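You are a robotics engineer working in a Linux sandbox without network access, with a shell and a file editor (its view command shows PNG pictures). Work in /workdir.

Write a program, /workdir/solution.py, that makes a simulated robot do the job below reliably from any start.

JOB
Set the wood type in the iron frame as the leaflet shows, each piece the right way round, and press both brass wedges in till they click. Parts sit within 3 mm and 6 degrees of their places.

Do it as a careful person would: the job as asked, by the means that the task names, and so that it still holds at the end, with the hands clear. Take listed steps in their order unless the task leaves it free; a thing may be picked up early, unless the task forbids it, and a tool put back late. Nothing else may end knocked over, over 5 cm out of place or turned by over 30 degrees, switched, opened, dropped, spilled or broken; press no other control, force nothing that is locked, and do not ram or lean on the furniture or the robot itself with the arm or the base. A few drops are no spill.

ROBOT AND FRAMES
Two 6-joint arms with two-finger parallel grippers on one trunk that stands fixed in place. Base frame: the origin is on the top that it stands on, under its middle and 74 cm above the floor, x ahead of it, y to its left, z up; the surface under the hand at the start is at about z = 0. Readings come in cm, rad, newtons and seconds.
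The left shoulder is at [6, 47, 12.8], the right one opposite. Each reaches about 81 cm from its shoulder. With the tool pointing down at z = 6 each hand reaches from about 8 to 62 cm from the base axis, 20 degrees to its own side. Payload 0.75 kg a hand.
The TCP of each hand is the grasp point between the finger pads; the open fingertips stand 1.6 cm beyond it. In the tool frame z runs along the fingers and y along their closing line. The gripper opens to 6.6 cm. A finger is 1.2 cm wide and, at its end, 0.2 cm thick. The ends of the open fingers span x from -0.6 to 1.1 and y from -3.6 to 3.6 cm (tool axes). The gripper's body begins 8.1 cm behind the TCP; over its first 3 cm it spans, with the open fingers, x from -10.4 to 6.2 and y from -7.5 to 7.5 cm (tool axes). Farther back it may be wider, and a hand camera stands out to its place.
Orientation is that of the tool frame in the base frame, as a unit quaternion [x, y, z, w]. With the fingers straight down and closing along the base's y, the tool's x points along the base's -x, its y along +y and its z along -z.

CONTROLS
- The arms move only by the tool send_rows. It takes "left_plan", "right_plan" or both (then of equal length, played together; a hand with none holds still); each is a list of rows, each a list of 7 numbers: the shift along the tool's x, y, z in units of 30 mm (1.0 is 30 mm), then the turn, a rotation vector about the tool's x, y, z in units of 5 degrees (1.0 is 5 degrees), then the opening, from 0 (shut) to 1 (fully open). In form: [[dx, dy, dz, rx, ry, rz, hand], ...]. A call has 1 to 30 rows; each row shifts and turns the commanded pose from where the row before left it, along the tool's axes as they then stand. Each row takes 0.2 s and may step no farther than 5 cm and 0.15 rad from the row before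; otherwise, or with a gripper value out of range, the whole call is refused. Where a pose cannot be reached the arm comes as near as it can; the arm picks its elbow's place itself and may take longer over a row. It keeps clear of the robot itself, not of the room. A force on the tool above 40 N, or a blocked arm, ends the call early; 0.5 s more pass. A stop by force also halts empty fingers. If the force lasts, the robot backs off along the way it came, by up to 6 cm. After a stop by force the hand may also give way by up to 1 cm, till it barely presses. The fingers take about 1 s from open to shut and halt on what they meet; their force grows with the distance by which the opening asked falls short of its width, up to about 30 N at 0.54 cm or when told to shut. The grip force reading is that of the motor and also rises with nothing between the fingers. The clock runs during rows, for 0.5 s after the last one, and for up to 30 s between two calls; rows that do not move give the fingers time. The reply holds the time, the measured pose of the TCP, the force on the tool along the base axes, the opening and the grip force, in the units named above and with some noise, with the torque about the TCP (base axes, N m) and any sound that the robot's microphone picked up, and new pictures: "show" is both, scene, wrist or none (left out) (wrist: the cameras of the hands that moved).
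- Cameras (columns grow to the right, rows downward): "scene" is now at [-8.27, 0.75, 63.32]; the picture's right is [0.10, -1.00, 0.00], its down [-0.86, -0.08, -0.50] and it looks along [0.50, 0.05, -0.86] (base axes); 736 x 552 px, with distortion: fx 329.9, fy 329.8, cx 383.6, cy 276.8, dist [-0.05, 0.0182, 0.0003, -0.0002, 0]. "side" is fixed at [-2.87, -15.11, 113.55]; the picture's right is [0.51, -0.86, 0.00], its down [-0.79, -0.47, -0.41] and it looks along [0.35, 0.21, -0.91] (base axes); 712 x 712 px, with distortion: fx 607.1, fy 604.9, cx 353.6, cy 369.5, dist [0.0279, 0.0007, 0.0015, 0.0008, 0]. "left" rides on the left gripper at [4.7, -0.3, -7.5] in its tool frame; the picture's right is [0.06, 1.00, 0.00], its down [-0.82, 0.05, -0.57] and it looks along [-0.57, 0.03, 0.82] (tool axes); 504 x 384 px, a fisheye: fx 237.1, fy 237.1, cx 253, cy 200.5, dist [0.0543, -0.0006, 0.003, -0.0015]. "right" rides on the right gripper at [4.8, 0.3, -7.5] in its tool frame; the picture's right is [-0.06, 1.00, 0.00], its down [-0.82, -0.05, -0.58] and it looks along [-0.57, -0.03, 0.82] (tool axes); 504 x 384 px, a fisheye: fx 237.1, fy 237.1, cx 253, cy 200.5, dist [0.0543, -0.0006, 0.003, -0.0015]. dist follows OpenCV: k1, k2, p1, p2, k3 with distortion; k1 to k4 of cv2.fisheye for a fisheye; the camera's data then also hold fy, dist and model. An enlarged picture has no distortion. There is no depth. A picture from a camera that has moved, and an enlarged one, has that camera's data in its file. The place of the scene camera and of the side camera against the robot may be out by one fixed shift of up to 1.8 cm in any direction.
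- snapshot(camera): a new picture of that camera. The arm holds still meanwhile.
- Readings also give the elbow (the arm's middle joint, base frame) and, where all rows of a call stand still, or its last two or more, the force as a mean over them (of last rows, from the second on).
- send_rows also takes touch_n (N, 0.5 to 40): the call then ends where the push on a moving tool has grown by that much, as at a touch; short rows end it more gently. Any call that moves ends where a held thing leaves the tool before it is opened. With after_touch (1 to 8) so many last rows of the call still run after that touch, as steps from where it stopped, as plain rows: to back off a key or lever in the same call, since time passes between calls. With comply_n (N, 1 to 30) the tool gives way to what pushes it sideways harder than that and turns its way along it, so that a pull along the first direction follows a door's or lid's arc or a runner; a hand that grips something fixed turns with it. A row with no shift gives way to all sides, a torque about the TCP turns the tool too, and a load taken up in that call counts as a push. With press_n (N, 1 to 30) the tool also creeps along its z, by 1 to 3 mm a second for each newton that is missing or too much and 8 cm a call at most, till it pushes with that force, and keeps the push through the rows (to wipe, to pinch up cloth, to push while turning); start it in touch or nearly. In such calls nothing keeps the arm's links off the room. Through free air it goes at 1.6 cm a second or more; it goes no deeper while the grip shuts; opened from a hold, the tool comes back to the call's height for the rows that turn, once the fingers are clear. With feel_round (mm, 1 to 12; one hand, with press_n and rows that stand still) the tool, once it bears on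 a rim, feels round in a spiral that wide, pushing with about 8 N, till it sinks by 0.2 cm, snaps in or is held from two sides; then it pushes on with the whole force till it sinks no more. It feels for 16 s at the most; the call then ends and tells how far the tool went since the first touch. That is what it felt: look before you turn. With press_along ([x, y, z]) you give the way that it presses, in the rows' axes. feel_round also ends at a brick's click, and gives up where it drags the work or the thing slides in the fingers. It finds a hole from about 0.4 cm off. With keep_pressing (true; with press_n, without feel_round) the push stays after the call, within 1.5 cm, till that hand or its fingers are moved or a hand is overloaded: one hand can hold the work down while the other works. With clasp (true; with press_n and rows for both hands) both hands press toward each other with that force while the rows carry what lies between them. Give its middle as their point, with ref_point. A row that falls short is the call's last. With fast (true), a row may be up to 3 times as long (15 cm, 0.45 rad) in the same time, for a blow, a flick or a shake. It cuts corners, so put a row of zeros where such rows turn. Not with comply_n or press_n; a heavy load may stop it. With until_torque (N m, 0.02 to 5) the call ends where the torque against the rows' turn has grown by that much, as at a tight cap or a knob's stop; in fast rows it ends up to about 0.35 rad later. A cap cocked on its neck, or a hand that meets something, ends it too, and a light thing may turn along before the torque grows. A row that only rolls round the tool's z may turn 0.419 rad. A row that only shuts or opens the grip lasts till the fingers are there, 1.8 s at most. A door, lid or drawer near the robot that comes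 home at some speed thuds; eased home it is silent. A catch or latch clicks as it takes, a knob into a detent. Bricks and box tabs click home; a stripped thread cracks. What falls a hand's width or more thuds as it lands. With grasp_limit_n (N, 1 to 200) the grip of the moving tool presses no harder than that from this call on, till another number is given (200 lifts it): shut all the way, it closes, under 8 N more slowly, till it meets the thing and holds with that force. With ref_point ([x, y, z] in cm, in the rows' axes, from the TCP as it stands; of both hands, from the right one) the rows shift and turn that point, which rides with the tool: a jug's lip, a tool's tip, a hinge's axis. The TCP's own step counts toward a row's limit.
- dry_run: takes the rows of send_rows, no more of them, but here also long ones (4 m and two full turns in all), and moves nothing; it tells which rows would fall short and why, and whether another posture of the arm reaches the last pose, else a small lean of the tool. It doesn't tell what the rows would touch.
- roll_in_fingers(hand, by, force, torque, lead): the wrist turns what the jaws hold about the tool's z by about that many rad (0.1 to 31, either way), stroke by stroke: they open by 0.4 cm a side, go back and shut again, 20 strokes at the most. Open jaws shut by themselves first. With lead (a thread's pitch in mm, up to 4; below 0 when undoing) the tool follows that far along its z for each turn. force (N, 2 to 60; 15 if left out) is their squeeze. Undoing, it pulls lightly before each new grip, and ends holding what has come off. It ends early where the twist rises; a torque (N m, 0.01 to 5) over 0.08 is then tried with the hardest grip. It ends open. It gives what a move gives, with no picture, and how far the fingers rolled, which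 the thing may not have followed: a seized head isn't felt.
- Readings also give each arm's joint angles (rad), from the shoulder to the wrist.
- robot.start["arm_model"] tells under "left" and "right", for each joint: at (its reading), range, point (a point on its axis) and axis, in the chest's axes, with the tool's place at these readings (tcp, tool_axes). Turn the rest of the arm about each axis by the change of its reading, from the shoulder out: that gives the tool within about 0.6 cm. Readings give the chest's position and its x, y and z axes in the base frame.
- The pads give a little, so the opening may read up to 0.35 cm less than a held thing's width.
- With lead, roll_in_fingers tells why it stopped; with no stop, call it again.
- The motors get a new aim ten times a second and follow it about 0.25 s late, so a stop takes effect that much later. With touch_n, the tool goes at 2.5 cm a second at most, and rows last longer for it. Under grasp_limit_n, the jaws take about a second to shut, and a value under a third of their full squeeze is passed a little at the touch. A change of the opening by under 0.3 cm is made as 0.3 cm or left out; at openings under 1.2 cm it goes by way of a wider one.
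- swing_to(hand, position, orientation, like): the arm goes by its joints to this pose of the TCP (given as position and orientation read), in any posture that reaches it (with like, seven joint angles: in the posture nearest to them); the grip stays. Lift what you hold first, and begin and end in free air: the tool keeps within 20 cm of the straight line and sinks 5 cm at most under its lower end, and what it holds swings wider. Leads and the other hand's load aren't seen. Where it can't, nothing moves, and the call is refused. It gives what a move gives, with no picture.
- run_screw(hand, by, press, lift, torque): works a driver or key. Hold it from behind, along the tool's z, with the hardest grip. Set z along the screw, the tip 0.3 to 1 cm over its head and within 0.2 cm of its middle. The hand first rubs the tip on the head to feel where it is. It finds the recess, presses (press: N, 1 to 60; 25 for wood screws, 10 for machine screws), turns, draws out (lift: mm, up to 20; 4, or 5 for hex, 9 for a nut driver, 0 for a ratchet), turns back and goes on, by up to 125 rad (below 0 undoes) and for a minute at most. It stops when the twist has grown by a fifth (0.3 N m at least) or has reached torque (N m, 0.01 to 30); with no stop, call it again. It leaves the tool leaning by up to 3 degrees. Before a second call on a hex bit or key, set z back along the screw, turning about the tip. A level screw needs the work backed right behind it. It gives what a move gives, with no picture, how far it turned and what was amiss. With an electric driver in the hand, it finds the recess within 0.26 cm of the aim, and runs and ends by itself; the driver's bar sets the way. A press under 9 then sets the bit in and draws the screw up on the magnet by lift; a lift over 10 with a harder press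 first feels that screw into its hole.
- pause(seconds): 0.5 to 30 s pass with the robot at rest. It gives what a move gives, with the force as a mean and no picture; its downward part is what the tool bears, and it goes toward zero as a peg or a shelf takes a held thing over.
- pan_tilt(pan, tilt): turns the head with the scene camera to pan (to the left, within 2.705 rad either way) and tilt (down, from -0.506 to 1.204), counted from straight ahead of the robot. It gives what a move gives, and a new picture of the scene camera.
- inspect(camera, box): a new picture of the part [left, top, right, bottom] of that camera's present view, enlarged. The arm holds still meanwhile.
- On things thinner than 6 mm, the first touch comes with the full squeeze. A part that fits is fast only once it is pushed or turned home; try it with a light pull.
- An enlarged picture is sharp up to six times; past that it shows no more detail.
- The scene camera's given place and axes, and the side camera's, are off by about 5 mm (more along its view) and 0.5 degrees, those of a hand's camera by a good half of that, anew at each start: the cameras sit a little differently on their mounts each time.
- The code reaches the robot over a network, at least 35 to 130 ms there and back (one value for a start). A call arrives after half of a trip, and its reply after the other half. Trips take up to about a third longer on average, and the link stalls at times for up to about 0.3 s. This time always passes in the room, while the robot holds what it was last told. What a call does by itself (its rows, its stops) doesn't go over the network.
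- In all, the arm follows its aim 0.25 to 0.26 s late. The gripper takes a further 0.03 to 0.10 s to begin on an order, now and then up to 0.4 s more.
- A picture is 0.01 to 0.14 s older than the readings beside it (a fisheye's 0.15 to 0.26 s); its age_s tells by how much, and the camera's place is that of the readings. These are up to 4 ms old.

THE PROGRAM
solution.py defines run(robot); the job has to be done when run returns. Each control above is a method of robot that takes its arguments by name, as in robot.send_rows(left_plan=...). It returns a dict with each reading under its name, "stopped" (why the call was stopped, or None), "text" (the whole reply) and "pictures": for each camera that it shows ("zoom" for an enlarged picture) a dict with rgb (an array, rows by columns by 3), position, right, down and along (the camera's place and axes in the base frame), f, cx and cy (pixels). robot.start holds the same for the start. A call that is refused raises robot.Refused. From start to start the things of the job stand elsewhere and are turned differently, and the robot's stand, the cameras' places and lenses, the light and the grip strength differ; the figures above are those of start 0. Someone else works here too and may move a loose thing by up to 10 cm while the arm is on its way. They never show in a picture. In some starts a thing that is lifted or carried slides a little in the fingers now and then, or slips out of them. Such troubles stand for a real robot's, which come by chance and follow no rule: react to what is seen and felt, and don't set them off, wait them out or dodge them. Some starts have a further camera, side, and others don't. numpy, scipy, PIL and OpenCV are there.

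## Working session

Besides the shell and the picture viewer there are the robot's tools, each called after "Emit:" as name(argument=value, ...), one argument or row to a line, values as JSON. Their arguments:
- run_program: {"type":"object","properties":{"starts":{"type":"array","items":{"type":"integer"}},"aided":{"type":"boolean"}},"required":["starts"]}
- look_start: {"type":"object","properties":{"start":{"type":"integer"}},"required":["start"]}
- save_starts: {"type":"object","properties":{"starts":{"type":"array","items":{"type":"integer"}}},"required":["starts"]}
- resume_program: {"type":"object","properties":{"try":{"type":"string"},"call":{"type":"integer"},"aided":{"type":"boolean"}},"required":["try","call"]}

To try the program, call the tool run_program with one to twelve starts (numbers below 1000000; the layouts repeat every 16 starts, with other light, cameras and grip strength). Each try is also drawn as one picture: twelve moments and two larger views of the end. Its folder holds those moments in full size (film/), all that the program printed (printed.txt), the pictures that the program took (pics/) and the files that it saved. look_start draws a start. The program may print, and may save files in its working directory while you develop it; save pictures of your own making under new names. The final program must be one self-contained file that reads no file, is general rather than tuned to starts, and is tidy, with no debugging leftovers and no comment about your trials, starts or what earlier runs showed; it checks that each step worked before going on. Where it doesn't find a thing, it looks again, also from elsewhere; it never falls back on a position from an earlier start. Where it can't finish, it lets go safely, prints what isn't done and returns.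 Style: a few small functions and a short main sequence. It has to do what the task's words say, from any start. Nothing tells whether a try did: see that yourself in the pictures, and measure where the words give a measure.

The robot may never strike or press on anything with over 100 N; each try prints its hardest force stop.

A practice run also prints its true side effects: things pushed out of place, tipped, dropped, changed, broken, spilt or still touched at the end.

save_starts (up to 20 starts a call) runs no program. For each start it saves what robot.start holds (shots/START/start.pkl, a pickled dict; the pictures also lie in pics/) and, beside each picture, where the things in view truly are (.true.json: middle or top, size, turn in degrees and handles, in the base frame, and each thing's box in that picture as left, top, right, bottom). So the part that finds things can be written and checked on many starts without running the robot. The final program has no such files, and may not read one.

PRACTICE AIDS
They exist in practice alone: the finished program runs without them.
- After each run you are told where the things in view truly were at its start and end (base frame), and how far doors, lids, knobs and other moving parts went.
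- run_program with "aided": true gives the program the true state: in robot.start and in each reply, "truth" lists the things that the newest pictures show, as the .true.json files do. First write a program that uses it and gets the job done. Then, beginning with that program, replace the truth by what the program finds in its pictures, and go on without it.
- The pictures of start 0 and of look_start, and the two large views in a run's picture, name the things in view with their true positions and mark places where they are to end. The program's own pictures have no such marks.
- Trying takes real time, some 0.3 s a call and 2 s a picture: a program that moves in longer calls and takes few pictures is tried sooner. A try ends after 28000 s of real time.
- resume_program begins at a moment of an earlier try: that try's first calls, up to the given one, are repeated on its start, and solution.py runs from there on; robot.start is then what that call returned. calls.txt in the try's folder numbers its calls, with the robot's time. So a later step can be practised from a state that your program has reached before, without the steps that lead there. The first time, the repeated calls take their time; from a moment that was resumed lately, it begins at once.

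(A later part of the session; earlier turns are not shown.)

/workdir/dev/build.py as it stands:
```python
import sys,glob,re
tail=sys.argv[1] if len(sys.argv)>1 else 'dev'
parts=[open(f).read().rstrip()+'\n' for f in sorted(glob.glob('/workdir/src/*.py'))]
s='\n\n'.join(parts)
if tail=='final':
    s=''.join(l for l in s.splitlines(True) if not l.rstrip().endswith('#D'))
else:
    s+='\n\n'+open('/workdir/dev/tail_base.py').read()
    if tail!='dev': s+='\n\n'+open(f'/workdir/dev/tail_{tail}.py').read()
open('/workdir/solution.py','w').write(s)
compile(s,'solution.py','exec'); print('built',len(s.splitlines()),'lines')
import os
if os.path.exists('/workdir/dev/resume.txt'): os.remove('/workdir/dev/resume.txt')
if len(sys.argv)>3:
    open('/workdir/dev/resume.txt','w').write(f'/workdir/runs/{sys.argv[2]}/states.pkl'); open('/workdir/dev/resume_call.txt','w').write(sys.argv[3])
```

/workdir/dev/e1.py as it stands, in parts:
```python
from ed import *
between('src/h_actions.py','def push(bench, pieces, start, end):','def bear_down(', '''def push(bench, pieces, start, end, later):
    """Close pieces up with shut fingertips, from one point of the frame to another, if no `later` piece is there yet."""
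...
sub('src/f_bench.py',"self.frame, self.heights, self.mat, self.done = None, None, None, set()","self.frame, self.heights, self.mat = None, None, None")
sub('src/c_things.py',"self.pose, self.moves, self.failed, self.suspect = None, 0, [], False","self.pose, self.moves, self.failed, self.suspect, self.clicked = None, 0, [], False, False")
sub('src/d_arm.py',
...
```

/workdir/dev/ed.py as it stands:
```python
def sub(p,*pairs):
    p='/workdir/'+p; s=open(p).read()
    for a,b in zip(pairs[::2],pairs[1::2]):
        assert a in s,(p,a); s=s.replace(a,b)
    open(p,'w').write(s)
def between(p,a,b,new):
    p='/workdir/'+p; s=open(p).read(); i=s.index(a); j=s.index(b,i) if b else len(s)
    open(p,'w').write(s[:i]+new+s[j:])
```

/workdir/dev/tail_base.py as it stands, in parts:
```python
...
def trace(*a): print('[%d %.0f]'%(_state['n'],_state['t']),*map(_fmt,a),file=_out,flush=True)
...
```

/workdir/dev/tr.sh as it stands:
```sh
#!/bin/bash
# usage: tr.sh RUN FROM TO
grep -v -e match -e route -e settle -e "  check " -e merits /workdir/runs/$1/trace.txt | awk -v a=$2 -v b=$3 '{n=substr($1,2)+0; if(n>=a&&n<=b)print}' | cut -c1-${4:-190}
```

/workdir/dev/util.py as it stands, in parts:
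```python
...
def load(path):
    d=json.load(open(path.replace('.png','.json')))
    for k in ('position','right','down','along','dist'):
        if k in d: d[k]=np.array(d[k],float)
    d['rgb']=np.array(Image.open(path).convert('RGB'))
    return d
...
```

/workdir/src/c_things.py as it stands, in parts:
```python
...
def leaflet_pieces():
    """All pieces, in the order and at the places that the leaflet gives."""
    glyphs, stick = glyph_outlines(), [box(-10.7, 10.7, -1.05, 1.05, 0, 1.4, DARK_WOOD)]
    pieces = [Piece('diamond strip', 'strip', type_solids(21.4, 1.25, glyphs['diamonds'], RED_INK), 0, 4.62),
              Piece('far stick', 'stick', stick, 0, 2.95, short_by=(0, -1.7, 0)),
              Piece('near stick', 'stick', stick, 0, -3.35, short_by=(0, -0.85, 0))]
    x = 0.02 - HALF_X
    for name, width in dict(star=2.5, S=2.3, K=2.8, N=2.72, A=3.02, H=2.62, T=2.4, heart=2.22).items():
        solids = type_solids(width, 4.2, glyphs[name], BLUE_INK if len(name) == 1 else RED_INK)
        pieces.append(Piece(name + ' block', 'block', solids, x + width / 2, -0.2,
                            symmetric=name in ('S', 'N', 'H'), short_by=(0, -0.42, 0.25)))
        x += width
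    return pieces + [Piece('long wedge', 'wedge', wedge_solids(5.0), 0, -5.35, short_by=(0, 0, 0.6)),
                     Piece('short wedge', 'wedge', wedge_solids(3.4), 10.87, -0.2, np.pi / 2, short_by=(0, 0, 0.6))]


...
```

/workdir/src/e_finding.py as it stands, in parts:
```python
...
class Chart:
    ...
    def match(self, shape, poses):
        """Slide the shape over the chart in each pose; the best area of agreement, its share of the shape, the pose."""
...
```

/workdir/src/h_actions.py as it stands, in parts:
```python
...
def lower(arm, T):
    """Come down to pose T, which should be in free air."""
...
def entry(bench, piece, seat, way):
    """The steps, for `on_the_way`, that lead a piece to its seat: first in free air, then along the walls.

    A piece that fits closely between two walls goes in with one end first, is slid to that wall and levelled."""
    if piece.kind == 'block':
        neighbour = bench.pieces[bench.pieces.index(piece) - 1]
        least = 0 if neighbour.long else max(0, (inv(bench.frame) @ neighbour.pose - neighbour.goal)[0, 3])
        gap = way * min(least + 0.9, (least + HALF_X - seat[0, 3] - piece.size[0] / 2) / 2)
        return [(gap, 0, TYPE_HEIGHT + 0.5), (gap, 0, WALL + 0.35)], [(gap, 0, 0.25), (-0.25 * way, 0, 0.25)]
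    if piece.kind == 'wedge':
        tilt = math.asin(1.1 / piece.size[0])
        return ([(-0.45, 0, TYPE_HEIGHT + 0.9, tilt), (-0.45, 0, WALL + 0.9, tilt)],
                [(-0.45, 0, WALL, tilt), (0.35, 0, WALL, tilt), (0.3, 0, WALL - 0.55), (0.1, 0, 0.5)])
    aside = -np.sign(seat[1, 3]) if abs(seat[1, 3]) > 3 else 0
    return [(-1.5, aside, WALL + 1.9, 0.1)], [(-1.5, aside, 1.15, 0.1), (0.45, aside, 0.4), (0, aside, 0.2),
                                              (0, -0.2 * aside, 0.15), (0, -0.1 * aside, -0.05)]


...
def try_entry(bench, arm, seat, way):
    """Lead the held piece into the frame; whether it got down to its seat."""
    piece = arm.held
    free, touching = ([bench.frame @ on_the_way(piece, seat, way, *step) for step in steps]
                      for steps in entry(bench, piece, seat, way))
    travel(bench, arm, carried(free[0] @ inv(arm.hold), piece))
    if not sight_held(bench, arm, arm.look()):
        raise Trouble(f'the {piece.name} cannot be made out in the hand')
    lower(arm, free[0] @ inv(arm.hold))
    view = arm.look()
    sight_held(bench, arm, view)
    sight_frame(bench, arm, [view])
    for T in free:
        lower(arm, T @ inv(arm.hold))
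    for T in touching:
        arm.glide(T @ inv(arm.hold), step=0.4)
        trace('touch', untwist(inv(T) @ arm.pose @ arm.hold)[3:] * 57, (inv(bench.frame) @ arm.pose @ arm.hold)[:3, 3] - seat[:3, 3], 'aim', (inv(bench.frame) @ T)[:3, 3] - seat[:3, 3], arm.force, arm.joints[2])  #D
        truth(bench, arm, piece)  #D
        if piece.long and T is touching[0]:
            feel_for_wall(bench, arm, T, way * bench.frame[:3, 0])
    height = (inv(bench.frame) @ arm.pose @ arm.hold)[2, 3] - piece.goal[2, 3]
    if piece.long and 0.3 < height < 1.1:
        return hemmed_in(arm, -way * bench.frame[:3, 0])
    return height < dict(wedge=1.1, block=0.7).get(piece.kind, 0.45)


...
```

Emit:
run_program(
  starts=[236,237,238,239,240,241,242,243,244,245,246,247],
  aided=true,
)

```text
start 236: the program ran to its end; ended at 1429 s after 656 calls; force stops 0; side effects: none; picture: runs/039_start236/film.png
truly, at the start (base frame, cm): star type block middle [27.9, 49.1, 1.2], turned 172.0 degrees; letter s type block middle [42.8, 14.3, 1.2], turned 163.0 degrees; letter k type block middle [44.1, -1.0, 1.2], turned -146.0 degrees; letter n type block middle [15.2, 27.1, 1.2], turned -4.0 degrees; letter a type block middle [36.1, 19.9, 1.2], turned -88.0 degrees; letter h type block middle [40.4, 37.2, 1.2], turned -163.0 degrees; letter t type block middle [18.1, 10.6, 1.2], turned -86.0 degrees; heart type block middle [24.5, 39.3, 1.2], turned -11.0 degrees; diamond border strip middle [30.6, -36.1, 1.2], turned 171.0 degrees; spacing stick middle [21.8, -24.8, 0.7], turned 0.0 degrees; spacing stick middle [23.7, -29.5, 0.7], turned 179.0 degrees; long brass wedge middle [24.1, -44.9, 0.9], turned 93.0 degrees; short brass wedge middle [30.9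, -44.1, 0.9], turned 30.0 degrees; type layout card middle [57.0, 26.0, 10.7], turned -99.0 degrees; leaflet middle [60.4, -20.0, 13.3], turned -87.0 degrees
truly, at the end (base frame, cm): star type block middle [30.2, 9.5, 3.2], turned -90.0 degrees; letter s type block middle [30.1, 7.1, 3.2], turned -90.0 degrees; letter k type block middle [30.1, 4.5, 3.2], turned -90.0 degrees; letter n type block middle [30.1, 1.8, 3.2], turned -90.0 degrees; letter a type block middle [30.1, -1.1, 3.2], turned -90.0 degrees; letter h type block middle [30.1, -3.9, 3.2], turned 90.0 degrees; letter t type block middle [30.1, -6.4, 3.2], turned -90.0 degrees; heart type block middle [30.1, -8.7, 3.2], turned -90.0 degrees; diamond border strip middle [35.0, 0.0, 3.2], turned 90.0 degrees; spacing stick middle [33.3, 0.0, 2.7], turned -90.0 degrees; spacing stick middle [26.9, 0.0, 2.7], turned 90.0 degrees; long brass wedge middle [24.9, 0.0, 3.1], turned 90.0 degrees; short brass wedge middle [30.1, -10.9, 3.1], turned -89.0 degrees
Looking again, because the near stick is not where it was.
The type is set, and both wedges have clicked.

start 237: the program ran to its end; ended at 1149 s after 531 calls; force stops 0; side effects: none; picture: runs/039_start237/film.png
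truly, at the start (base frame, cm): star type block middle [18.0, 12.2, 1.2], turned 102.0 degrees; letter s type block middle [13.2, 30.3, 1.2], turned 135.0 degrees; letter k type block middle [43.8, -11.0, 1.2], turned -11.0 degrees; letter n type block middle [33.7, 18.9, 1.2], turned -18.0 degrees; letter a type block middle [40.2, 48.0, 1.2], turned 140.0 degrees; letter h type block middle [16.8, -9.2, 1.2], turned 154.0 degrees; letter t type block middle [23.3, 23.3, 1.2], turned 147.0 degrees; heart type block middle [43.4, -1.0, 1.2], turned 10.0 degrees; diamond border strip middle [34.8, -20.5, 1.2], turned 4.0 degrees; spacing stick middle [28.2, -27.4, 0.7], turned -14.0 degrees; spacing stick middle [35.2, -41.8, 0.7], turned -15.0 degrees; long brass wedge middle [10.9, -32.6, 0.9], turned -18.0 degrees; short brass wedge middle [31.4, -34.9, 0.9], turned 106.0 degrees; leaflet middle [58.3, -19.8, 13.3], turned -89.0 degrees; type layout card middle [57.5, 26.1, 10.7], turned -85.0 degrees
truly, at the end (base frame, cm): star type block middle [30.1, 9.5, 3.2], turned -90.0 degrees; letter s type block middle [30.1, 7.1, 3.2], turned 90.0 degrees; letter k type block middle [30.1, 4.5, 3.2], turned -90.0 degrees; letter n type block middle [30.1, 1.8, 3.2], turned -90.0 degrees; letter a type block middle [30.1, -1.1, 3.2], turned -90.0 degrees; letter h type block middle [30.1, -3.9, 3.2], turned 90.0 degrees; letter t type block middle [30.1, -6.4, 3.2], turned -90.0 degrees; heart type block middle [30.0, -8.7, 3.2], turned -90.0 degrees; diamond border strip middle [35.0, 0.0, 3.2], turned -90.0 degrees; spacing stick middle [26.9, -0.1, 2.7], turned 90.0 degrees; spacing stick middle [33.3, 0.0, 2.7], turned -90.0 degrees; long brass wedge middle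 [24.9, 0.0, 3.1], turned 90.0 degrees; short brass wedge middle [30.1, -10.9, 3.1], turned -90.0 degrees
The type is set, and both wedges have clicked.

start 238: the program ran to its end; ended at 1223 s after 574 calls; force stops 0; side effects: none; picture: runs/039_start238/film.png
truly, at the start (base frame, cm): star type block middle [31.7, 10.8, 1.2], turned -139.0 degrees; letter s type block middle [26.5, 19.4, 1.2], turned -134.0 degrees; letter k type block middle [15.6, 0.5, 1.2], turned 17.0 degrees; letter n type block middle [36.5, 21.1, 1.2], turned 164.0 degrees; letter a type block middle [32.6, 35.6, 1.2], turned 47.0 degrees; letter h type block middle [45.5, -0.5, 1.2], turned 149.0 degrees; letter t type block middle [19.7, 28.8, 1.2], turned 151.0 degrees; heart type block middle [15.6, 35.7, 1.2], turned -132.0 degrees; diamond border strip middle [13.3, -26.1, 1.2], turned 3.0 degrees; spacing stick middle [28.5, -34.0, 0.7], turned 2.0 degrees; spacing stick middle [38.4, -54.8, 0.7], turned 104.0 degrees; long brass wedge middle [19.3, -41.9, 0.9], turned 119.0 degrees; short brass wedge middle [29.7, -52.2, 0.9], turned 15.0 degrees; type layout card middle [60.5, 13.3, 10.7], turned -87.0 degrees; leaflet middle [56.6, -28.7, 13.3], turned -89.0 degrees
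truly, at the end (base frame, cm): star type block middle [30.0, -0.5, 3.2], turned -90.0 degrees; letter s type block middle [30.1, -2.9, 3.2], turned -90.0 degrees; letter k type block middle [30.1, -5.5, 3.2], turned -90.0 degrees; letter n type block middle [30.1, -8.2, 3.2], turned -90.0 degrees; letter a type block middle [30.1, -11.1, 3.2], turned -90.0 degrees; letter h type block middle [30.1, -13.9, 3.2], turned 90.0 degrees; letter t type block middle [30.1, -16.4, 3.2], turned -90.0 degrees; heart type block middle [30.1, -18.7, 3.2], turned -90.0 degrees; diamond border strip middle [34.9, -10.0, 3.2], turned -90.0 degrees; spacing stick middle [26.9, -10.0, 2.7], turned 90.0 degrees; spacing stick middle [33.3, -10.0, 2.7], turned 90.0 degrees; long brass wedge middle [24.9, -10.0, 3.1], turned -90.0 degrees; short brass wedge middle [30.1, -20.9, 3.1], turned -90.0 degrees; leaflet middle [56.6, -28.7, 13.3], turned -89.0 degrees
The type is set, and both wedges have clicked.

start 239: the program ran to its end; ended at 1184 s after 567 calls; force stops 0; side effects: none; picture: runs/039_start239/film.png
truly, at the start (base frame, cm): star type block middle [33.3, 44.3, 1.2], turned -105.0 degrees; letter s type block middle [30.7, 26.1, 1.2], turned 161.0 degrees; letter k type block middle [39.4, 23.9, 1.2], turned 143.0 degrees; letter n type block middle [37.8, 33.5, 1.2], turned 126.0 degrees; letter a type block middle [45.4, 14.6, 1.2], turned -94.0 degrees; letter h type block middle [46.7, -1.5, 1.2], turned -96.0 degrees; letter t type block middle [16.3, 34.4, 1.2], turned 135.0 degrees; heart type block middle [34.3, 14.5, 1.2], turned 122.0 degrees; diamond border strip middle [18.6, -27.9, 1.2], turned -76.0 degrees; spacing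 stick middle [40.5, -32.8, 0.7], turned -1.0 degrees; spacing stick middle [36.2, -41.5, 0.7], turned -3.0 degrees; long brass wedge middle [30.6, -54.2, 0.9], turned -14.0 degrees; short brass wedge middle [38.0, -47.0, 0.9], turned -56.0 degrees; type layout card middle [64.4, 21.7, 10.7], turned -85.0 degrees; leaflet middle [65.1, -23.4, 13.3], turned -89.0 degrees
truly, at the end (base frame, cm): star type block middle [35.1, 4.5, 3.2], turned -90.0 degrees; letter s type block middle [35.1, 2.1, 3.2], turned -90.0 degrees; letter k type block middle [35.1, -0.5, 3.2], turned -90.0 degrees; letter n type block middle [35.1, -3.2, 3.2], turned 90.0 degrees; letter a type block middle [35.1, -6.1, 3.2], turned -90.0 degrees; letter h type block middle [35.1, -8.9, 3.2], turned 90.0 degrees; letter t type block middle [35.1, -11.4, 3.2], turned -90.0 degrees; heart type block middle [35.1, -13.7, 3.2], turned -90.0 degrees; diamond border strip middle [39.9, -5.0, 3.2], turned -90.0 degrees; spacing stick middle [38.3, -5.0, 2.7], turned 90.0 degrees; spacing stick middle [31.9, -5.0, 2.7], turned 90.0 degrees; long brass wedge middle [29.9, -5.0, 3.1], turned 90.0 degrees; short brass wedge middle [35.1, -15.9, 3.1], turned -90.0 degrees
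The type is set, and both wedges have clicked.

start 240: the program ran to its end; ended at 1152 s after 535 calls; force stops 0; side effects: none; picture: runs/039_start240/film.png
truly, at the start (base frame, cm): star type block middle [16.2, 28.2, 1.2], turned -61.0 degrees; letter s type block middle [43.1, 44.9, 1.2], turned 151.0 degrees; letter k type block middle [15.9, 22.1, 1.2], turned 122.0 degrees; letter n type block middle [31.8, 52.8, 1.2], turned -43.0 degrees; letter a type block middle [26.3, 47.2, 1.2], turned 87.0 degrees; letter h type block middle [30.9, 26.8, 1.2], turned 162.0 degrees; letter t type block middle [42.9, 32.6, 1.2], turned 56.0 degrees; heart type block middle [18.0, 14.1, 1.2], turned -5.0 degrees; diamond border strip middle [25.1, -12.3, 1.2], turned -8.0 degrees; spacing stick middle [35.3, -32.7, 0.7], turned -157.0 degrees; spacing stick middle [35.7, -22.5, 0.7], turned -2.0 degrees; long brass wedge middle [31.8, -44.2, 0.9], turned -135.0 degrees; short brass wedge middle [44.9, -46.5, 0.9], turned -168.0 degrees; type layout card middle [64.9, 26.3, 10.7], turned -98.0 degrees; leaflet middle [63.8, -16.6, 13.3], turned -88.0 degrees
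truly, at the end (base frame, cm): star type block middle [35.2, 14.5, 3.2], turned -90.0 degrees; letter s type block middle [35.1, 12.1, 3.2], turned 90.0 degrees; letter k type block middle [35.1, 9.5, 3.2], turned -90.0 degrees; letter n type block middle [35.1, 6.8, 3.2], turned -90.0 degrees; letter a type block middle [35.1, 3.9, 3.2], turned -90.0 degrees; letter h type block middle [35.1, 1.1, 3.2], turned -90.0 degrees; letter t type block middle [35.1, -1.4, 3.2], turned -91.0 degrees; heart type block middle [35.1, -3.7, 3.2], turned -91.0 degrees; diamond border strip middle [40.0, 5.0, 3.2], turned -90.0 degrees; spacing stick middle [31.9, 5.0, 2.7], turned 90.0 degrees; spacing stick middle [38.3, 5.0, 2.7], turned -90.0 degrees; long brass wedge middle [30.0, 5.0, 3.1], turned 90.0 degrees; short brass wedge middle [35.1, -5.9, 3.1], turned -90.0 degrees
The type is set, and both wedges have clicked.

start 241: the program ran to its end; ended at 1314 s after 584 calls; force stops 0; side effects: none; picture: runs/039_start241/film.png
truly, at the start (base frame, cm): star type block middle [9.0, 0.5, 1.2], turned 55.0 degrees; letter s type block middle [26.4, 29.6, 1.2], turned -109.0 degrees; letter k type block middle [29.0, 13.5, 1.2], turned -26.0 degrees; letter n type block middle [20.8, 20.5, 1.2], turned -155.0 degrees; letter a type block middle [42.4, 18.4, 1.2], turned 113.0 degrees; letter h type block middle [39.5, 12.1, 1.2], turned -68.0 degrees; letter t type block middle [34.4, 24.2, 1.2], turned -18.0 degrees; heart type block middle [31.0, 35.6, 1.2], turned -136.0 degrees; diamond border strip middle [9.9, -24.7, 1.2], turned 160.0 degrees; spacing stick middle [34.9, -39.8, 0.7], turned 2.0 degrees; spacing stick middle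 [34.1, -47.1, 0.7], turned 162.0 degrees; long brass wedge middle [26.7, -63.0, 0.9], turned -98.0 degrees; short brass wedge middle [28.9, -56.1, 0.9], turned -171.0 degrees; type layout card middle [56.8, 18.1, 10.7], turned -93.0 degrees; leaflet middle [58.8, -30.1, 13.3], turned -95.0 degrees
truly, at the end (base frame, cm): star type block middle [30.2, -0.5, 3.2], turned -90.0 degrees; letter s type block middle [30.1, -2.9, 3.2], turned -90.0 degrees; letter k type block middle [30.1, -5.5, 3.2], turned -90.0 degrees; letter n type block middle [30.1, -8.2, 3.2], turned -90.0 degrees; letter a type block middle [30.1, -11.1, 3.2], turned -90.0 degrees; letter h type block middle [30.1, -13.9, 3.2], turned -90.0 degrees; letter t type block middle [30.1, -16.4, 3.2], turned -90.0 degrees; heart type block middle [30.1, -18.7, 3.2], turned -90.0 degrees; diamond border strip middle [34.9, -10.0, 3.2], turned 90.0 degrees; spacing stick middle [27.0, -10.0, 2.7], turned 90.0 degrees; spacing stick middle [33.3, -10.0, 2.7], turned -90.0 degrees; long brass wedge middle [24.9, -10.0, 3.1], turned 91.0 degrees; short brass wedge middle [30.1, -20.9, 3.1], turned -90.0 degrees; leaflet middle [58.8, -30.1, 13.3], turned -95.0 degrees
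Looking again, because the star block is not where it was.
The type is set, and both wedges have clicked.

start 242: the program ran to its end; ended at 1139 s after 539 calls; force stops 0; side effects: none; picture: runs/039_start242/film.png
truly, at the start (base frame, cm): star type block middle [39.9, 39.8, 1.2], turned 36.0 degrees; letter s type block middle [49.3, 7.9, 1.2], turned 156.0 degrees; letter k type block middle [23.7, 17.9, 1.2], turned 110.0 degrees; letter n type block middle [38.0, 33.4, 1.2], turned 74.0 degrees; letter a type block middle [38.0, 14.7, 1.2], turned 63.0 degrees; letter h type block middle [30.6, 30.0, 1.2], turned 25.0 degrees; letter t type block middle [18.9, 6.6, 1.2], turned 52.0 degrees; heart type block middle [16.2, 29.6, 1.2], turned -144.0 degrees; diamond border strip middle [41.1, -27.1, 1.2], turned -179.0 degrees; spacing stick middle [19.5, -11.5, 0.7], turned -103.0 degrees; spacing stick middle [24.8, -37.3, 0.7], turned 7.0 degrees; long brass wedge middle [40.1, -50.4, 0.9], turned 49.0 degrees; short brass wedge middle [46.2, -51.2, 0.9], turned 40.0 degrees; type layout card middle [65.0, 20.2, 10.7], turned -100.0 degrees; leaflet middle [64.6, -29.4, 13.3], turned -94.0 degrees
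truly, at the end (base frame, cm): star type block middle [35.0, 4.5, 3.2], turned -90.0 degrees; letter s type block middle [35.0, 2.1, 3.2], turned 90.0 degrees; letter k type block middle [35.1, -0.5, 3.2], turned -90.0 degrees; letter n type block middle [35.1, -3.2, 3.2], turned 90.0 degrees; letter a type block middle [35.1, -6.1, 3.2], turned -90.0 degrees; letter h type block middle [35.1, -8.9, 3.2], turned 90.0 degrees; letter t type block middle [35.1, -11.4, 3.2], turned -90.0 degrees; heart type block middle [35.1, -13.7, 3.2], turned -90.0 degrees; diamond border strip middle [39.9, -5.0, 3.2], turned 90.0 degrees; spacing stick middle [31.9, -5.0, 2.7], turned -90.0 degrees; spacing stick middle [38.3, -5.0, 2.7], turned 90.0 degrees; long brass wedge middle [29.9, -5.0, 3.1], turned 90.0 degrees; short brass wedge middle [35.1, -15.9, 3.1], turned -91.0 degrees
The type is set, and both wedges have clicked.

start 243: the program ran to its end; ended at 1103 s after 520 calls; force stops 0; side effects: none; picture: runs/039_start243/film.png
truly, at the start (base frame, cm): star type block middle [18.3, 33.9, 1.2], turned -60.0 degrees; letter s type block middle [37.1, 22.2, 1.2], turned 88.0 degrees; letter k type block middle [38.6, 33.8, 1.2], turned -112.0 degrees; letter n type block middle [25.9, 31.5, 1.2], turned 153.0 degrees; letter a type block middle [38.3, 14.6, 1.2], turned -6.0 degrees; letter h type block middle [32.2, 27.7, 1.2], turned -152.0 degrees; letter t type block middle [39.3, -4.3, 1.2], turned -25.0 degrees; heart type block middle [27.4, 20.2, 1.2], turned 8.0 degrees; diamond border strip middle [10.7, 1.0, 1.2], turned -91.0 degrees; spacing stick middle [5.8, -23.5, 0.7], turned -159.0 degrees; spacing stick middle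 [29.0, -52.0, 0.7], turned 21.0 degrees; long brass wedge middle [29.6, -40.8, 0.9], turned 40.0 degrees; short brass wedge middle [29.4, -27.7, 0.9], turned 124.0 degrees; type layout card middle [55.3, 19.9, 10.7], turned -100.0 degrees; leaflet middle [54.3, -24.2, 13.3], turned -93.0 degrees
truly, at the end (base frame, cm): star type block middle [25.1, 9.5, 3.2], turned -90.0 degrees; letter s type block middle [25.1, 7.1, 3.2], turned 90.0 degrees; letter k type block middle [25.1, 4.5, 3.2], turned -90.0 degrees; letter n type block middle [25.1, 1.8, 3.2], turned 90.0 degrees; letter a type block middle [25.1, -1.1, 3.2], turned -90.0 degrees; letter h type block middle [25.1, -3.9, 3.2], turned -90.0 degrees; letter t type block middle [25.1, -6.4, 3.2], turned -90.0 degrees; heart type block middle [25.1, -8.7, 3.2], turned -90.0 degrees; diamond border strip middle [30.0, 0.0, 3.2], turned -90.0 degrees; spacing stick middle [22.0, 0.0, 2.7], turned -90.0 degrees; spacing stick middle [28.3, 0.0, 2.7], turned 90.0 degrees; long brass wedge middle [19.9, 0.0, 3.1], turned -90.0 degrees; short brass wedge middle [25.1, -10.9, 3.1], turned -89.0 degrees; leaflet middle [54.3, -24.2, 13.3], turned -93.0 degrees; ink pad middle [51.5, -56.0, 0.8], turned -82.0 degrees
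Looking again, because the diamond strip is not where it was.
The type is set, and both wedges have clicked.

start 244: the program ran to its end; ended at 1412 s after 652 calls; force stops 0; side effects: none; picture: runs/039_start244/film.png
truly, at the start (base frame, cm): star type block middle [20.7, 37.8, 1.2], turned 144.0 degrees; letter s type block middle [45.2, 23.6, 1.2], turned -132.0 degrees; letter k type block middle [26.6, 23.6, 1.2], turned -10.0 degrees; letter n type block middle [10.7, 21.5, 1.2], turned 168.0 degrees; letter a type block middle [39.3, 43.0, 1.2], turned -23.0 degrees; letter h type block middle [36.1, 23.8, 1.2], turned -9.0 degrees; letter t type block middle [12.3, 12.9, 1.2], turned -129.0 degrees; heart type block middle [30.4, 33.1, 1.2], turned -19.0 degrees; diamond border strip middle [24.3, -21.2, 1.2], turned 4.0 degrees; spacing stick middle [30.8, -25.9, 0.7], turned 2.0 degrees; spacing stick middle [14.7, -1.7, 0.7], turned 96.0 degrees; long brass wedge middle [27.8, -42.2, 0.9], turned -55.0 degrees; short brass wedge middle [37.6, -33.5, 0.9], turned 64.0 degrees; leaflet middle [57.4, -19.3, 13.3], turned -89.0 degrees; type layout card middle [60.4, 24.6, 10.7], turned -81.0 degrees
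truly, at the end (base frame, cm): star type block middle [30.2, 9.5, 3.2], turned -90.0 degrees; letter s type block middle [30.1, 7.1, 3.2], turned -90.0 degrees; letter k type block middle [30.1, 4.5, 3.2], turned -90.0 degrees; letter n type block middle [30.1, 1.8, 3.2], turned -90.0 degrees; letter a type block middle [30.1, -1.1, 3.2], turned -90.0 degrees; letter h type block middle [30.1, -3.9, 3.2], turned -90.0 degrees; letter t type block middle [30.1, -6.4, 3.2], turned -90.0 degrees; heart type block middle [30.1, -8.7, 3.2], turned -90.0 degrees; diamond border strip middle [35.0, 0.0, 3.2], turned -90.0 degrees; spacing stick middle [33.3, 0.0, 2.7], turned -90.0 degrees; spacing stick middle [27.0, 0.0, 2.7], turned 90.0 degrees; long brass wedge middle [24.9, 0.0, 3.1], turned 90.0 degrees; short brass wedge middle [30.1, -10.8, 3.1], turned -90.0 degrees; ink pad middle [56.5, -56.0, 0.8], turned -82.0 degrees
Looking again, because the far stick is not where it was.
Looking again, because the left arm was stopped: stopped in row 20 (left hand): the held thing left the tool; the commanded pose is now the measured one.
The type is set, and both wedges have clicked.

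start 245: the program ran to its end; ended at 1086 s after 527 calls; force stops 0; side effects: none; picture: runs/039_start245/film.png
truly, at the start (base frame, cm): star type block middle [30.4, 51.4, 1.2], turned 11.0 degrees; letter s type block middle [42.5, 21.4, 1.2], turned 95.0 degrees; letter k type block middle [11.1, -4.9, 1.2], turned 170.0 degrees; letter n type block middle [46.9, 47.4, 1.2], turned 147.0 degrees; letter a type block middle [35.9, 46.1, 1.2], turned -174.0 degrees; letter h type block middle [24.7, 28.0, 1.2], turned 139.0 degrees; letter t type block middle [29.9, 35.7, 1.2], turned 12.0 degrees; heart type block middle [11.5, 12.6, 1.2], turned 73.0 degrees; diamond border strip middle [32.2, -18.4, 1.2], turned 174.0 degrees; spacing stick middle [21.5, -24.0, 0.7], turned 174.0 degrees; spacing stick middle [26.9, -36.1, 0.7], turned 2.0 degrees; long brass wedge middle [10.2, -30.6, 0.9], turned 83.0 degrees; short brass wedge middle [42.0, -49.1, 0.9], turned 38.0 degrees; type layout card middle [58.1, 22.6, 10.7], turned -84.0 degrees; leaflet middle [58.7, -19.4, 13.3], turned -85.0 degrees
truly, at the end (base frame, cm): star type block middle [30.2, 9.5, 3.2], turned -90.0 degrees; letter s type block middle [30.2, 7.1, 3.2], turned 90.0 degrees; letter k type block middle [30.1, 4.5, 3.2], turned -90.0 degrees; letter n type block middle [30.1, 1.8, 3.2], turned 90.0 degrees; letter a type block middle [30.1, -1.1, 3.2], turned -90.0 degrees; letter h type block middle [30.1, -3.9, 3.2], turned 90.0 degrees; letter t type block middle [30.1, -6.4, 3.2], turned -90.0 degrees; heart type block middle [30.1, -8.7, 3.2], turned -90.0 degrees; diamond border strip middle [35.0, 0.0, 3.2], turned -90.0 degrees; spacing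 stick middle [26.9, 0.0, 2.7], turned -90.0 degrees; spacing stick middle [33.3, 0.0, 2.7], turned -90.0 degrees; long brass wedge middle [24.9, 0.0, 3.1], turned 90.0 degrees; short brass wedge middle [30.1, -10.9, 3.1], turned -91.0 degrees
Looking again, because the star block is not where it was.
The type is set, and both wedges have clicked.

start 246: the program ran to its end; ended at 1184 s after 570 calls; force stops 0; side effects: none; picture: runs/039_start246/film.png
truly, at the start (base frame, cm): star type block middle [22.8, 20.4, 1.2], turned 3.0 degrees; letter s type block middle [38.4, 39.7, 1.2], turned -99.0 degrees; letter k type block middle [31.9, 49.5, 1.2], turned -15.0 degrees; letter n type block middle [27.1, 35.9, 1.2], turned 74.0 degrees; letter a type block middle [47.8, 21.7, 1.2], turned 113.0 degrees; letter h type block middle [10.5, 3.6, 1.2], turned -81.0 degrees; letter t type block middle [29.4, 24.4, 1.2], turned -47.0 degrees; heart type block middle [43.2, 8.6, 1.2], turned 148.0 degrees; diamond border strip middle [27.4, -21.7, 1.2], turned 5.0 degrees; spacing stick middle [32.3, -27.0, 0.7], turned -5.0 degrees; spacing stick middle [34.0, -51.0, 0.7], turned -11.0 degrees; long brass wedge middle [23.1, -34.0, 0.9], turned 112.0 degrees; short brass wedge middle [34.6, -40.4, 0.9], turned -153.0 degrees; leaflet middle [58.6, -25.7, 13.3], turned -83.0 degrees; type layout card middle [62.2, 19.2, 10.7], turned -86.0 degrees
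truly, at the end (base frame, cm): star type block middle [30.1, 9.5, 3.2], turned -90.0 degrees; letter s type block middle [30.1, 7.1, 3.2], turned -90.0 degrees; letter k type block middle [30.1, 4.5, 3.2], turned -90.0 degrees; letter n type block middle [30.1, 1.8, 3.2], turned 90.0 degrees; letter a type block middle [30.1, -1.1, 3.2], turned -90.0 degrees; letter h type block middle [30.1, -3.9, 3.2], turned -90.0 degrees; letter t type block middle [30.1, -6.4, 3.2], turned -90.0 degrees; heart type block middle [30.1, -8.7, 3.2], turned -90.0 degrees; diamond border strip middle [35.0, 0.0, 3.2], turned 90.0 degrees; spacing stick middle [27.0, 0.0, 2.7], turned 90.0 degrees; spacing stick middle [33.3, 0.0, 2.7], turned -90.0 degrees; long brass wedge middle [24.9, 0.0, 3.1], turned 90.0 degrees; short brass wedge middle [30.1, -10.9, 3.1], turned -90.0 degrees; leaflet middle [58.6, -25.7, 13.3], turned -83.0 degrees; ink pad middle [56.5, -56.0, 0.8], turned -82.0 degrees
The type is set, and both wedges have clicked.

start 247: the program ran to its end; ended at 1149 s after 522 calls; force stops 0; side effects: none; picture: runs/039_start247/film.png
truly, at the start (base frame, cm): star type block middle [45.9, 22.9, 1.2], turned -166.0 degrees; letter s type block middle [29.6, 51.0, 1.2], turned -19.0 degrees; letter k type block middle [18.9, 33.2, 1.2], turned -153.0 degrees; letter n type block middle [22.1, 24.7, 1.2], turned 104.0 degrees; letter a type block middle [46.4, 50.4, 1.2], turned -133.0 degrees; letter h type block middle [32.6, 32.5, 1.2], turned -113.0 degrees; letter t type block middle [37.8, 38.6, 1.2], turned 27.0 degrees; heart type block middle [39.7, 57.7, 1.2], turned 154.0 degrees; diamond border strip middle [41.9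, -21.3, 1.2], turned 119.0 degrees; spacing stick middle [14.1, -28.9, 0.7], turned -85.0 degrees; spacing stick middle [36.6, -43.2, 0.7], turned -151.0 degrees; long brass wedge middle [19.7, -12.0, 0.9], turned 48.0 degrees; short brass wedge middle [20.9, -20.6, 0.9], turned -176.0 degrees; type layout card middle [60.0, 23.8, 10.7], turned -82.0 degrees; leaflet middle [61.7, -19.2, 13.3], turned -88.0 degrees
truly, at the end (base frame, cm): star type block middle [35.1, 14.5, 3.2], turned -90.0 degrees; letter s type block middle [35.1, 12.1, 3.2], turned -90.0 degrees; letter k type block middle [35.1, 9.5, 3.2], turned -90.0 degrees; letter n type block middle [35.1, 6.8, 3.2], turned 90.0 degrees; letter a type block middle [35.1, 3.9, 3.2], turned -90.0 degrees; letter h type block middle [35.1, 1.1, 3.2], turned -90.0 degrees; letter t type block middle [35.1, -1.4, 3.2], turned -90.0 degrees; heart type block middle [35.1, -3.7, 3.2], turned -90.0 degrees; diamond border strip middle [40.0, 5.0, 3.2], turned 90.0 degrees; spacing stick middle [32.0, 5.0, 2.7], turned 90.0 degrees; spacing stick middle [38.3, 5.0, 2.7], turned -90.0 degrees; long brass wedge middle [30.0, 5.0, 3.1], turned 90.0 degrees; short brass wedge middle [35.1, -5.9, 3.1], turned -91.0 degrees
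The type is set, and both wedges have clicked.
```

```bash
cd /workdir/dev && cat > near.py <<'E'
"""Near misses: pieces that tilt or move while no hand is near them as held."""
import pickle,glob,sys,re,numpy as np
for run in sorted(sum((glob.glob('/workdir/runs/'+a+'*') for a in sys.argv[1:]),[])):
    log=pickle.load(open(run+'/log.pkl','rb'))
    moves={}
    for l in open(run+'/trace.txt'):
        m=re.match(r'\[(\d+) \d+\] MOVE (.*?) (left|right)',l)
        if m: moves[int(m[1])]=m[2]
    cur=None; last={}; ev=[]; fmax=(0,0,'')
    for n,(name,kw,d) in enumerate(log):
        for side in('left','right'):
            if side+'_force' in d and side+'_plan' in kw and not kw.get('press_n'):
                f=np.linalg.norm(d[side+'_force'])
                if f>fmax[0]: fmax=(round(f),n,cur)
        tr=d.get('truth',[]); sticks=sorted([t for t in tr if 'stick' in t['name']],key=lambda t:t['centre'][0])
        for t in tr:
            key=t['name']; c=np.array(t['centre'])
            if 'stick' in key:
                old=[k for k in last if k.startswith('stick')]
                best=min(old,key=lambda k:np.linalg.norm(last[k][0]-c),default=None)
                key=best if best and (len(old)==2 or np.linalg.norm(last[best][0]-c)<1) else 'stick%d'%len(old)
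            word=(cur or '').lower().replace('diamond ','').replace(' block',' type').replace(' wedge',' brass').replace('far ','').replace('near ','')
            mine=(' '+word) in ' '+t['name']
            if key in last and not mine:
                dc=np.linalg.norm(c-last[key][0]); dt=abs(t['tilt']-last[key][1])
                if dt>5 or (dc>0.35 and c[2]<2) or abs(c[2]-last[key][0][2])>0.15: ev.append(f"{n}({cur}):{key[:8]} d{dc:.1f} t{t['tilt']}")
            last[key]=(c,t['tilt'])
        cur=moves.get(n,cur)
    print(run[-12:],fmax,'; '.join(ev)[:330])
E
python near.py 035 036 037 039
```

```text
035_start200 (22, 112, 'far stick') 
035_start201 (21, 308, 'A block') 
035_start202 (26, 88, 'diamond strip') 
035_start203 (23, 165, 'near stick') 
035_start204 (21, 161, 'near stick') 
035_start205 (19, 159, 'near stick') 
035_start206 (20, 122, 'far stick') 
035_start207 (25, 150, 'near stick') 
035_start208 (23, 176, 'near stick') 554(short wedge):heart ty d0.3 t0
035_start209 (19, 246, 'K block') 
035_start210 (22, 110, 'far stick') 
035_start211 (26, 174, 'near stick') 
036_start212 (26, 222, 'near stick') 
036_start213 (23, 234, 'near stick') 
036_start214 (26, 162, 'near stick') 
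036_start215 (21, 158, 'far stick') 
036_start216 (20, 116, 'far stick') 322(H block):letter a d0.3 t1; 323(H block):letter a d0.2 t0
036_start217 (22, 124, 'diamond strip') 
036_start218 (24, 162, 'near stick') 
036_start219 (26, 169, 'near stick') 
036_start220 (23, 160, 'near stick') 
036_start221 (21, 151, 'near stick') 
036_start222 (21, 152, 'near stick') 258(N block):letter k d0.2 t1; 259(N block):letter k d0.3 t0
036_start223 (22, 208, 'near stick') 
037_start224 (23, 94, 'diamond strip') 
037_start225 (21, 195, 'near stick') 
037_start226 (21, 195, 'near stick') 
037_start227 (28, 219, 'near stick') 
037_start228 (25, 163, 'near stick') 
037_start229 (22, 157, 'near stick') 
037_start230 (23, 156, 'near stick') 314(H block):stick0 d7.0 t13; 314(H block):stick0 d7.0 t0
037_start231 (35, 197, 'near stick') 229(star block):stick0 d6.5 t45; 229(star block):stick0 d6.5 t0; 230(star block):stick0 d6.5 t48; 230(star block):stick0 d6.5 t0; 231(star block):stick0 d6.6 t54; 231(star block):stick0 d6.6 t0; 232(star block):stick0 d6.6 t54; 232(star block):stick0 d6.6 t0; 233(star block):stick0 d6.6 t54; 233(star block):stick0 d6.6 t0; 234(S
037_start232 (23, 520, 'long wedge') 
037_start233 (21, 550, 'long wedge') 
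037_start234 (25, 92, 'diamond strip') 
037_start235 (21, 160, 'near stick') 
039_start236 (19, 211, 'near stick') 
039_start237 (30, 158, 'near stick') 
039_start238 (20, 381, 'T block') 
039_start239 (24, 500, 'long wedge') 
039_start240 (30, 165, 'near stick') 
039_start241 (22, 404, 'T block') 
039_start242 (22, 119, 'far stick') 
039_start243 (21, 143, 'far stick') 
039_start244 (24, 196, 'near stick') 
039_start245 (22, 150, 'near stick') 
039_start246 (26, 168, 'near stick') 
039_start247 (27, 131, 'far stick') 
```

```bash
cd /workdir/dev && cat > hist.py <<'E'
import pickle,sys,numpy as np
log=pickle.load(open('/workdir/runs/'+sys.argv[1]+'/log.pkl','rb'))
for n in range(int(sys.argv[2]),int(sys.argv[3])+1):
    name,kw,d=log[n]; s='left' if 'left_plan' in kw else 'right'
    t=[(x['centre'],x['tilt']) for x in d.get('truth',[]) if any(k in x['name'] for k in sys.argv[4:])]
    print(n,name[:5],len(kw.get(s+'_plan',[])),d.get(s+'_position'),d.get(s+'_width'),d.get(s+'_force'),str(t).replace('], ',']').replace(', ',' '))
E
python hist.py 037_start230 309 317 stick "letter h"; ./tr.sh 037_start230 296 318 130 | grep -e MOVE -e touch -e "in frame" -e held -e gripped; python hist.py 036_start216 319 325 "letter a" "letter h"; ./tr.sh 036_start216 300 326 130 | grep -e MOVE -e touch -e "in frame" -e held -e gripped
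```

```text
309 snaps 0 None None None [([29.6 -5.0 5.8]1) ([26.1 0.0 2.7]0) ([33.3 0.0 2.7]0)]
310 send_ 1 [29.79, -5.6, 7.31] 4.08 [3.3, 5.0, -2.2] [([29.6 -5.0 6.1]1) ([26.1 0.0 2.7]0) ([33.3 0.0 2.7]0)]
311 send_ 3 [29.69, -5.48, 6.12] 4.08 [0.5, 0.8, 3.2] [([29.5 -4.8 4.9]1) ([26.1 0.0 2.7]0) ([33.3 0.0 2.7]0)]
312 send_ 2 [29.7, -5.81, 5.91] 4.08 [0.9, 1.8, 0.6] [([29.5 -5.2 4.7]1) ([26.1 0.0 2.7]0) ([33.3 0.0 2.7]0)]
313 send_ 2 [29.72, -5.62, 5.88] 4.08 [-1.0, -0.3, 2.0] [([29.6 -4.9 4.7]1) ([26.1 0.0 2.7]0) ([33.3 0.0 2.7]0)]
314 send_ 6 [29.9, -5.57, 4.95] 4.08 [2.3, 2.4, 7.4] [([29.7 -4.9 3.7]0) ([26.3 0.0 2.9]13) ([33.3 0.0 2.7]0)]
315 send_ 5 [29.83, -4.53, 4.61] 4.08 [-5.6, -12.1, 1.1] [([29.6 -3.8 3.4]1) ([26.1 0.0 2.7]0) ([33.3 0.0 2.7]0)]
316 send_ 3 [29.94, -4.49, 4.62] 4.53 [-2.1, -4.5, 2.6] [([29.7 -3.9 3.2]0) ([26.1 0.0 2.7]0) ([33.3 0.0 2.7]0)]
317 send_ 7 [29.65, -4.34, 8.73] 4.68 [-0.2, 0.1, -3.5] [([29.7 -3.9 3.2]0) ([26.2 0.0 2.7]0) ([33.2 0.0 2.7]0)]
[303 640] gripped H block 4.08 4.20 [ 0.02  0.03 -0.07 -0.45 -0.13  0.23]
[306 646] held H block 0.61 125 [ 0.1  -0.04  0.24  0.16 -1.19 -0.12]
[309 649] held H block 0.75 150 [ 0.07 -0.04  0.3   0.13 -0.77 -0.16]
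[314 655] touch [-0.04 -0.52  0.26] [0.93 0.13 0.35] aim [ 1. -0.  0.] [2.3 2.4 7.4] 1.39
[315 657] touch [0.18 0.57 0.06] [-0.1   0.03  0.01] aim [-0.25 -0.    0.  ] [ -5.6 -12.1   1.1] 1.32
[318 660] in frame H block [  -0.11   -0.39   -0.03    0.     -0.   -178.84]
[318 660] MOVE T block left final 1.02 5.80 22.00 22.00
319 send_ 2 [35.02, -8.32, 7.6] 4.08 [-4.8, 8.0, -1.8] [([34.6 -6.2 3.2]0) ([34.7 -9.9 5.9]2)]
320 send_ 3 [34.86, -8.33, 6.5] 4.08 [1.4, -1.2, 3.1] [([34.6 -6.2 3.2]0) ([34.6 -9.9 4.8]2)]
321 send_ 6 [34.89, -8.34, 4.93] 4.08 [0.7, -1.1, 3.5] [([34.6 -6.2 3.2]0) ([34.6 -9.9 3.3]2)]
322 send_ 6 [34.98, -7.26, 5.25] 4.08 [7.6, -14.8, -2.1] [([34.4 -6.0 3.4]1) ([34.7 -8.8 3.6]1)]
323 send_ 3 [35.31, -7.0, 5.25] 4.67 [7.2, -10.7, -2.0] [([34.5 -6.1 3.2]0) ([34.7 -9.1 3.2]0)]
324 send_ 5 [35.44, -7.06, 8.52] 4.67 [1.6, -2.2, -4.9] [([34.5 -6.1 3.2]0) ([34.9 -9.1 3.2]0)]
325 snaps 0 None None None [([34.5 -6.1 3.2]0) ([34.9 -9.1 3.2]0)]
[303 615] gripped H block 4.08 4.20 [-0.03 -0.02  0.13  0.17  0.23  0.17]
[308 635] held H block 0.63 181 [ 0.01  0.    0.06 -0.03 -1.09  0.14]
[314 641] held H block 0.67 210 [ 0.01  0.01  0.07  0.   -1.27  0.02]
[321 649] touch [ 0.74  0.3  -0.42] [ 1.03 -0.07 -0.14] aim [1.04 0.   0.  ] [ 0.7 -1.1  3.5] 1.12
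[322 651] touch [ 0.49 -0.51 -0.19] [-0.04  0.02  0.19] aim [-0.25  0.    0.  ] [  7.6 -14.8  -2.1] 1.19
[325 654] in frame H block [ 0.24 -0.22  0.03 -0.   -0.   -0.92]
[325 654] MOVE T block left [19.   -4.    1.15] -0.71 4.00 0.00 0.00
```

```bash
cd /workdir/dev && cat tail_p5.py; python - <<'E'
import pickle,glob,numpy as np
for run in sorted(glob.glob('/workdir/runs/03[15679]*')+glob.glob('/workdir/runs/02[014]*')):
    log=pickle.load(open(run+'/log.pkl','rb'))
    for n,(name,kw,d) in enumerate(log):
        if d.get('stopped') and 'left the tool' in d['stopped']:
            s='left' if 'left_plan' in kw else 'right'
            k=next(m for m in range(n,0,-1) if log[m][0]=='send_rows' and log[m][1].get(s+'_plan',[[1]])[0][-1]==0 and len(log[m][1][s+'_plan'])==3 and not any(log[m][1][s+'_plan'][0]))
            print(run[-12:],n,d['stopped'][11:17],d[s+'_position'],'gripped at',log[k][2][s+'_position'],'calls since',n-k,'s since %.1f'%(d['t']-log[k][2]['t']))
E
```

```text
# drop some pieces on purpose over or beside the frame, and hide one from the head
import random
_job=_main
def _main(robot):
    global try_entry
    rng=random.Random(int(robot.start['left_position'][0]*100)+1); names=[p.name for p in leaflet_pieces()]
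    todo={rng.choice(names[:3]),*rng.sample(names[3:11],2),rng.choice(names[11:])}; real=try_entry; hidden=rng.choice(names[3:])
    def try_entry(bench,arm,seat,way):
        piece=arm.held
        if piece.name in todo:
            todo.discard(piece.name)
            T=bench.frame@flat(rng.uniform(-4,4),rng.uniform(-4,4),0)@seat@flat(0,0,0,rng.uniform(-.3,.3))
            travel(bench,arm,carried(T@inv(arm.hold),piece)); arm.set_fingers(FULL_WIDTH); arm.set_fingers(0); trace('DROP',piece.name); truth(bench,arm,piece)
            raise Trouble('DROPPED '+piece.name)
        return real(bench,arm,seat,way)
    survey=Bench.survey; once=[1]
    def blind(bench):
        survey(bench)
        if once:
            once.pop(); p=next(p for p in bench.pieces if p.name==hidden); trace('HIDDEN',hidden,p.pose[:3,3]); p.pose=None
    Bench.survey=blind
    _job(robot)
/020_start27 428 row 8  [24.23, -39.11, 7.93] gripped at [24.19, -39.18, 2.56] calls since 1 s since 2.5
/021_start19 80 row 10 [10.91, 4.76, 8.63] gripped at [10.57, 4.63, 2.39] calls since 1 s since 2.9
/024_start42 74 row 9  [31.4, -13.6, 8.01] gripped at [31.36, -13.61, 2.63] calls since 1 s since 2.7
/024_start43 78 row 11 [40.72, -18.9, 10.22] gripped at [40.58, -18.91, 2.75] calls since 1 s since 3.3
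/024_start43 134 row 30 [20.0, 20.2, 13.06] gripped at [21.7, 7.64, 16.99] calls since 6 s since 36.1
/024_start44 113 row 10 [21.42, -24.05, 9.03] gripped at [21.33, -24.18, 2.24] calls since 1 s since 3.1
031_start112 75 row 19 [31.75, -4.5, 9.91] gripped at [26.16, -12.5, 2.15] calls since 2 s since 7.8
031_start113 465 row 15 [26.9, -63.08, 6.61] gripped at [26.79, -63.47, 2.84] calls since 1 s since 3.8
031_start113 670 row 4  [25.35, -11.44, 6.08] gripped at [25.57, -11.32, 5.35] calls since 1 s since 1.9
031_start113 702 row 5  [26.03, -12.15, 6.81] gripped at [25.88, -11.81, 6.05] calls since 1 s since 1.4
031_start117 439 row 14 [40.26, -50.83, 8.07] gripped at [40.3, -50.82, 2.14] calls since 1 s since 3.6
031_start117 542 row 7  [13.08, -1.89, 6.13] gripped at [13.29, -1.77, 3.03] calls since 4 s since 5.5
036_start213 176 row 7  [21.3, -23.65, 5.42] gripped at [21.09, -23.8, 2.03] calls since 1 s since 2.3
036_start223 144 row 7  [40.79, -32.84, 6.08] gripped at [40.58, -32.81, 2.23] calls since 1 s since 2.4
037_start225 77 row 11 [10.93, -25.48, 9.99] gripped at [10.67, -25.55, 3.13] calls since 1 s since 3.1
037_start227 158 row 10 [6.52, -24.19, 8.1] gripped at [6.68, -24.54, 1.97] calls since 1 s since 2.9
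039_start244 468 row 20 [18.12, -6.86, 9.11] gripped at [15.45, -12.07, 2.18] calls since 2 s since 10.0
```

```bash
cd /workdir/dev && python - <<'E'
from ed import *
sub('src/h_actions.py',"[(gap, 0, 0.25), (-0.25 * way, 0, 0.25)]","[(gap, 0, 0.4), (-0.25 * way, 0, 0.4)]","dict(wedge=1.1, block=0.7)","dict(wedge=1.1, block=0.85)")
sub('src/c_things.py',"short_by=(0, -0.42, 0.25)","short_by=(0, -0.42, 0.4)")
E
cd /workdir; python dev/build.py p5
```

```text
built 2090 lines
```

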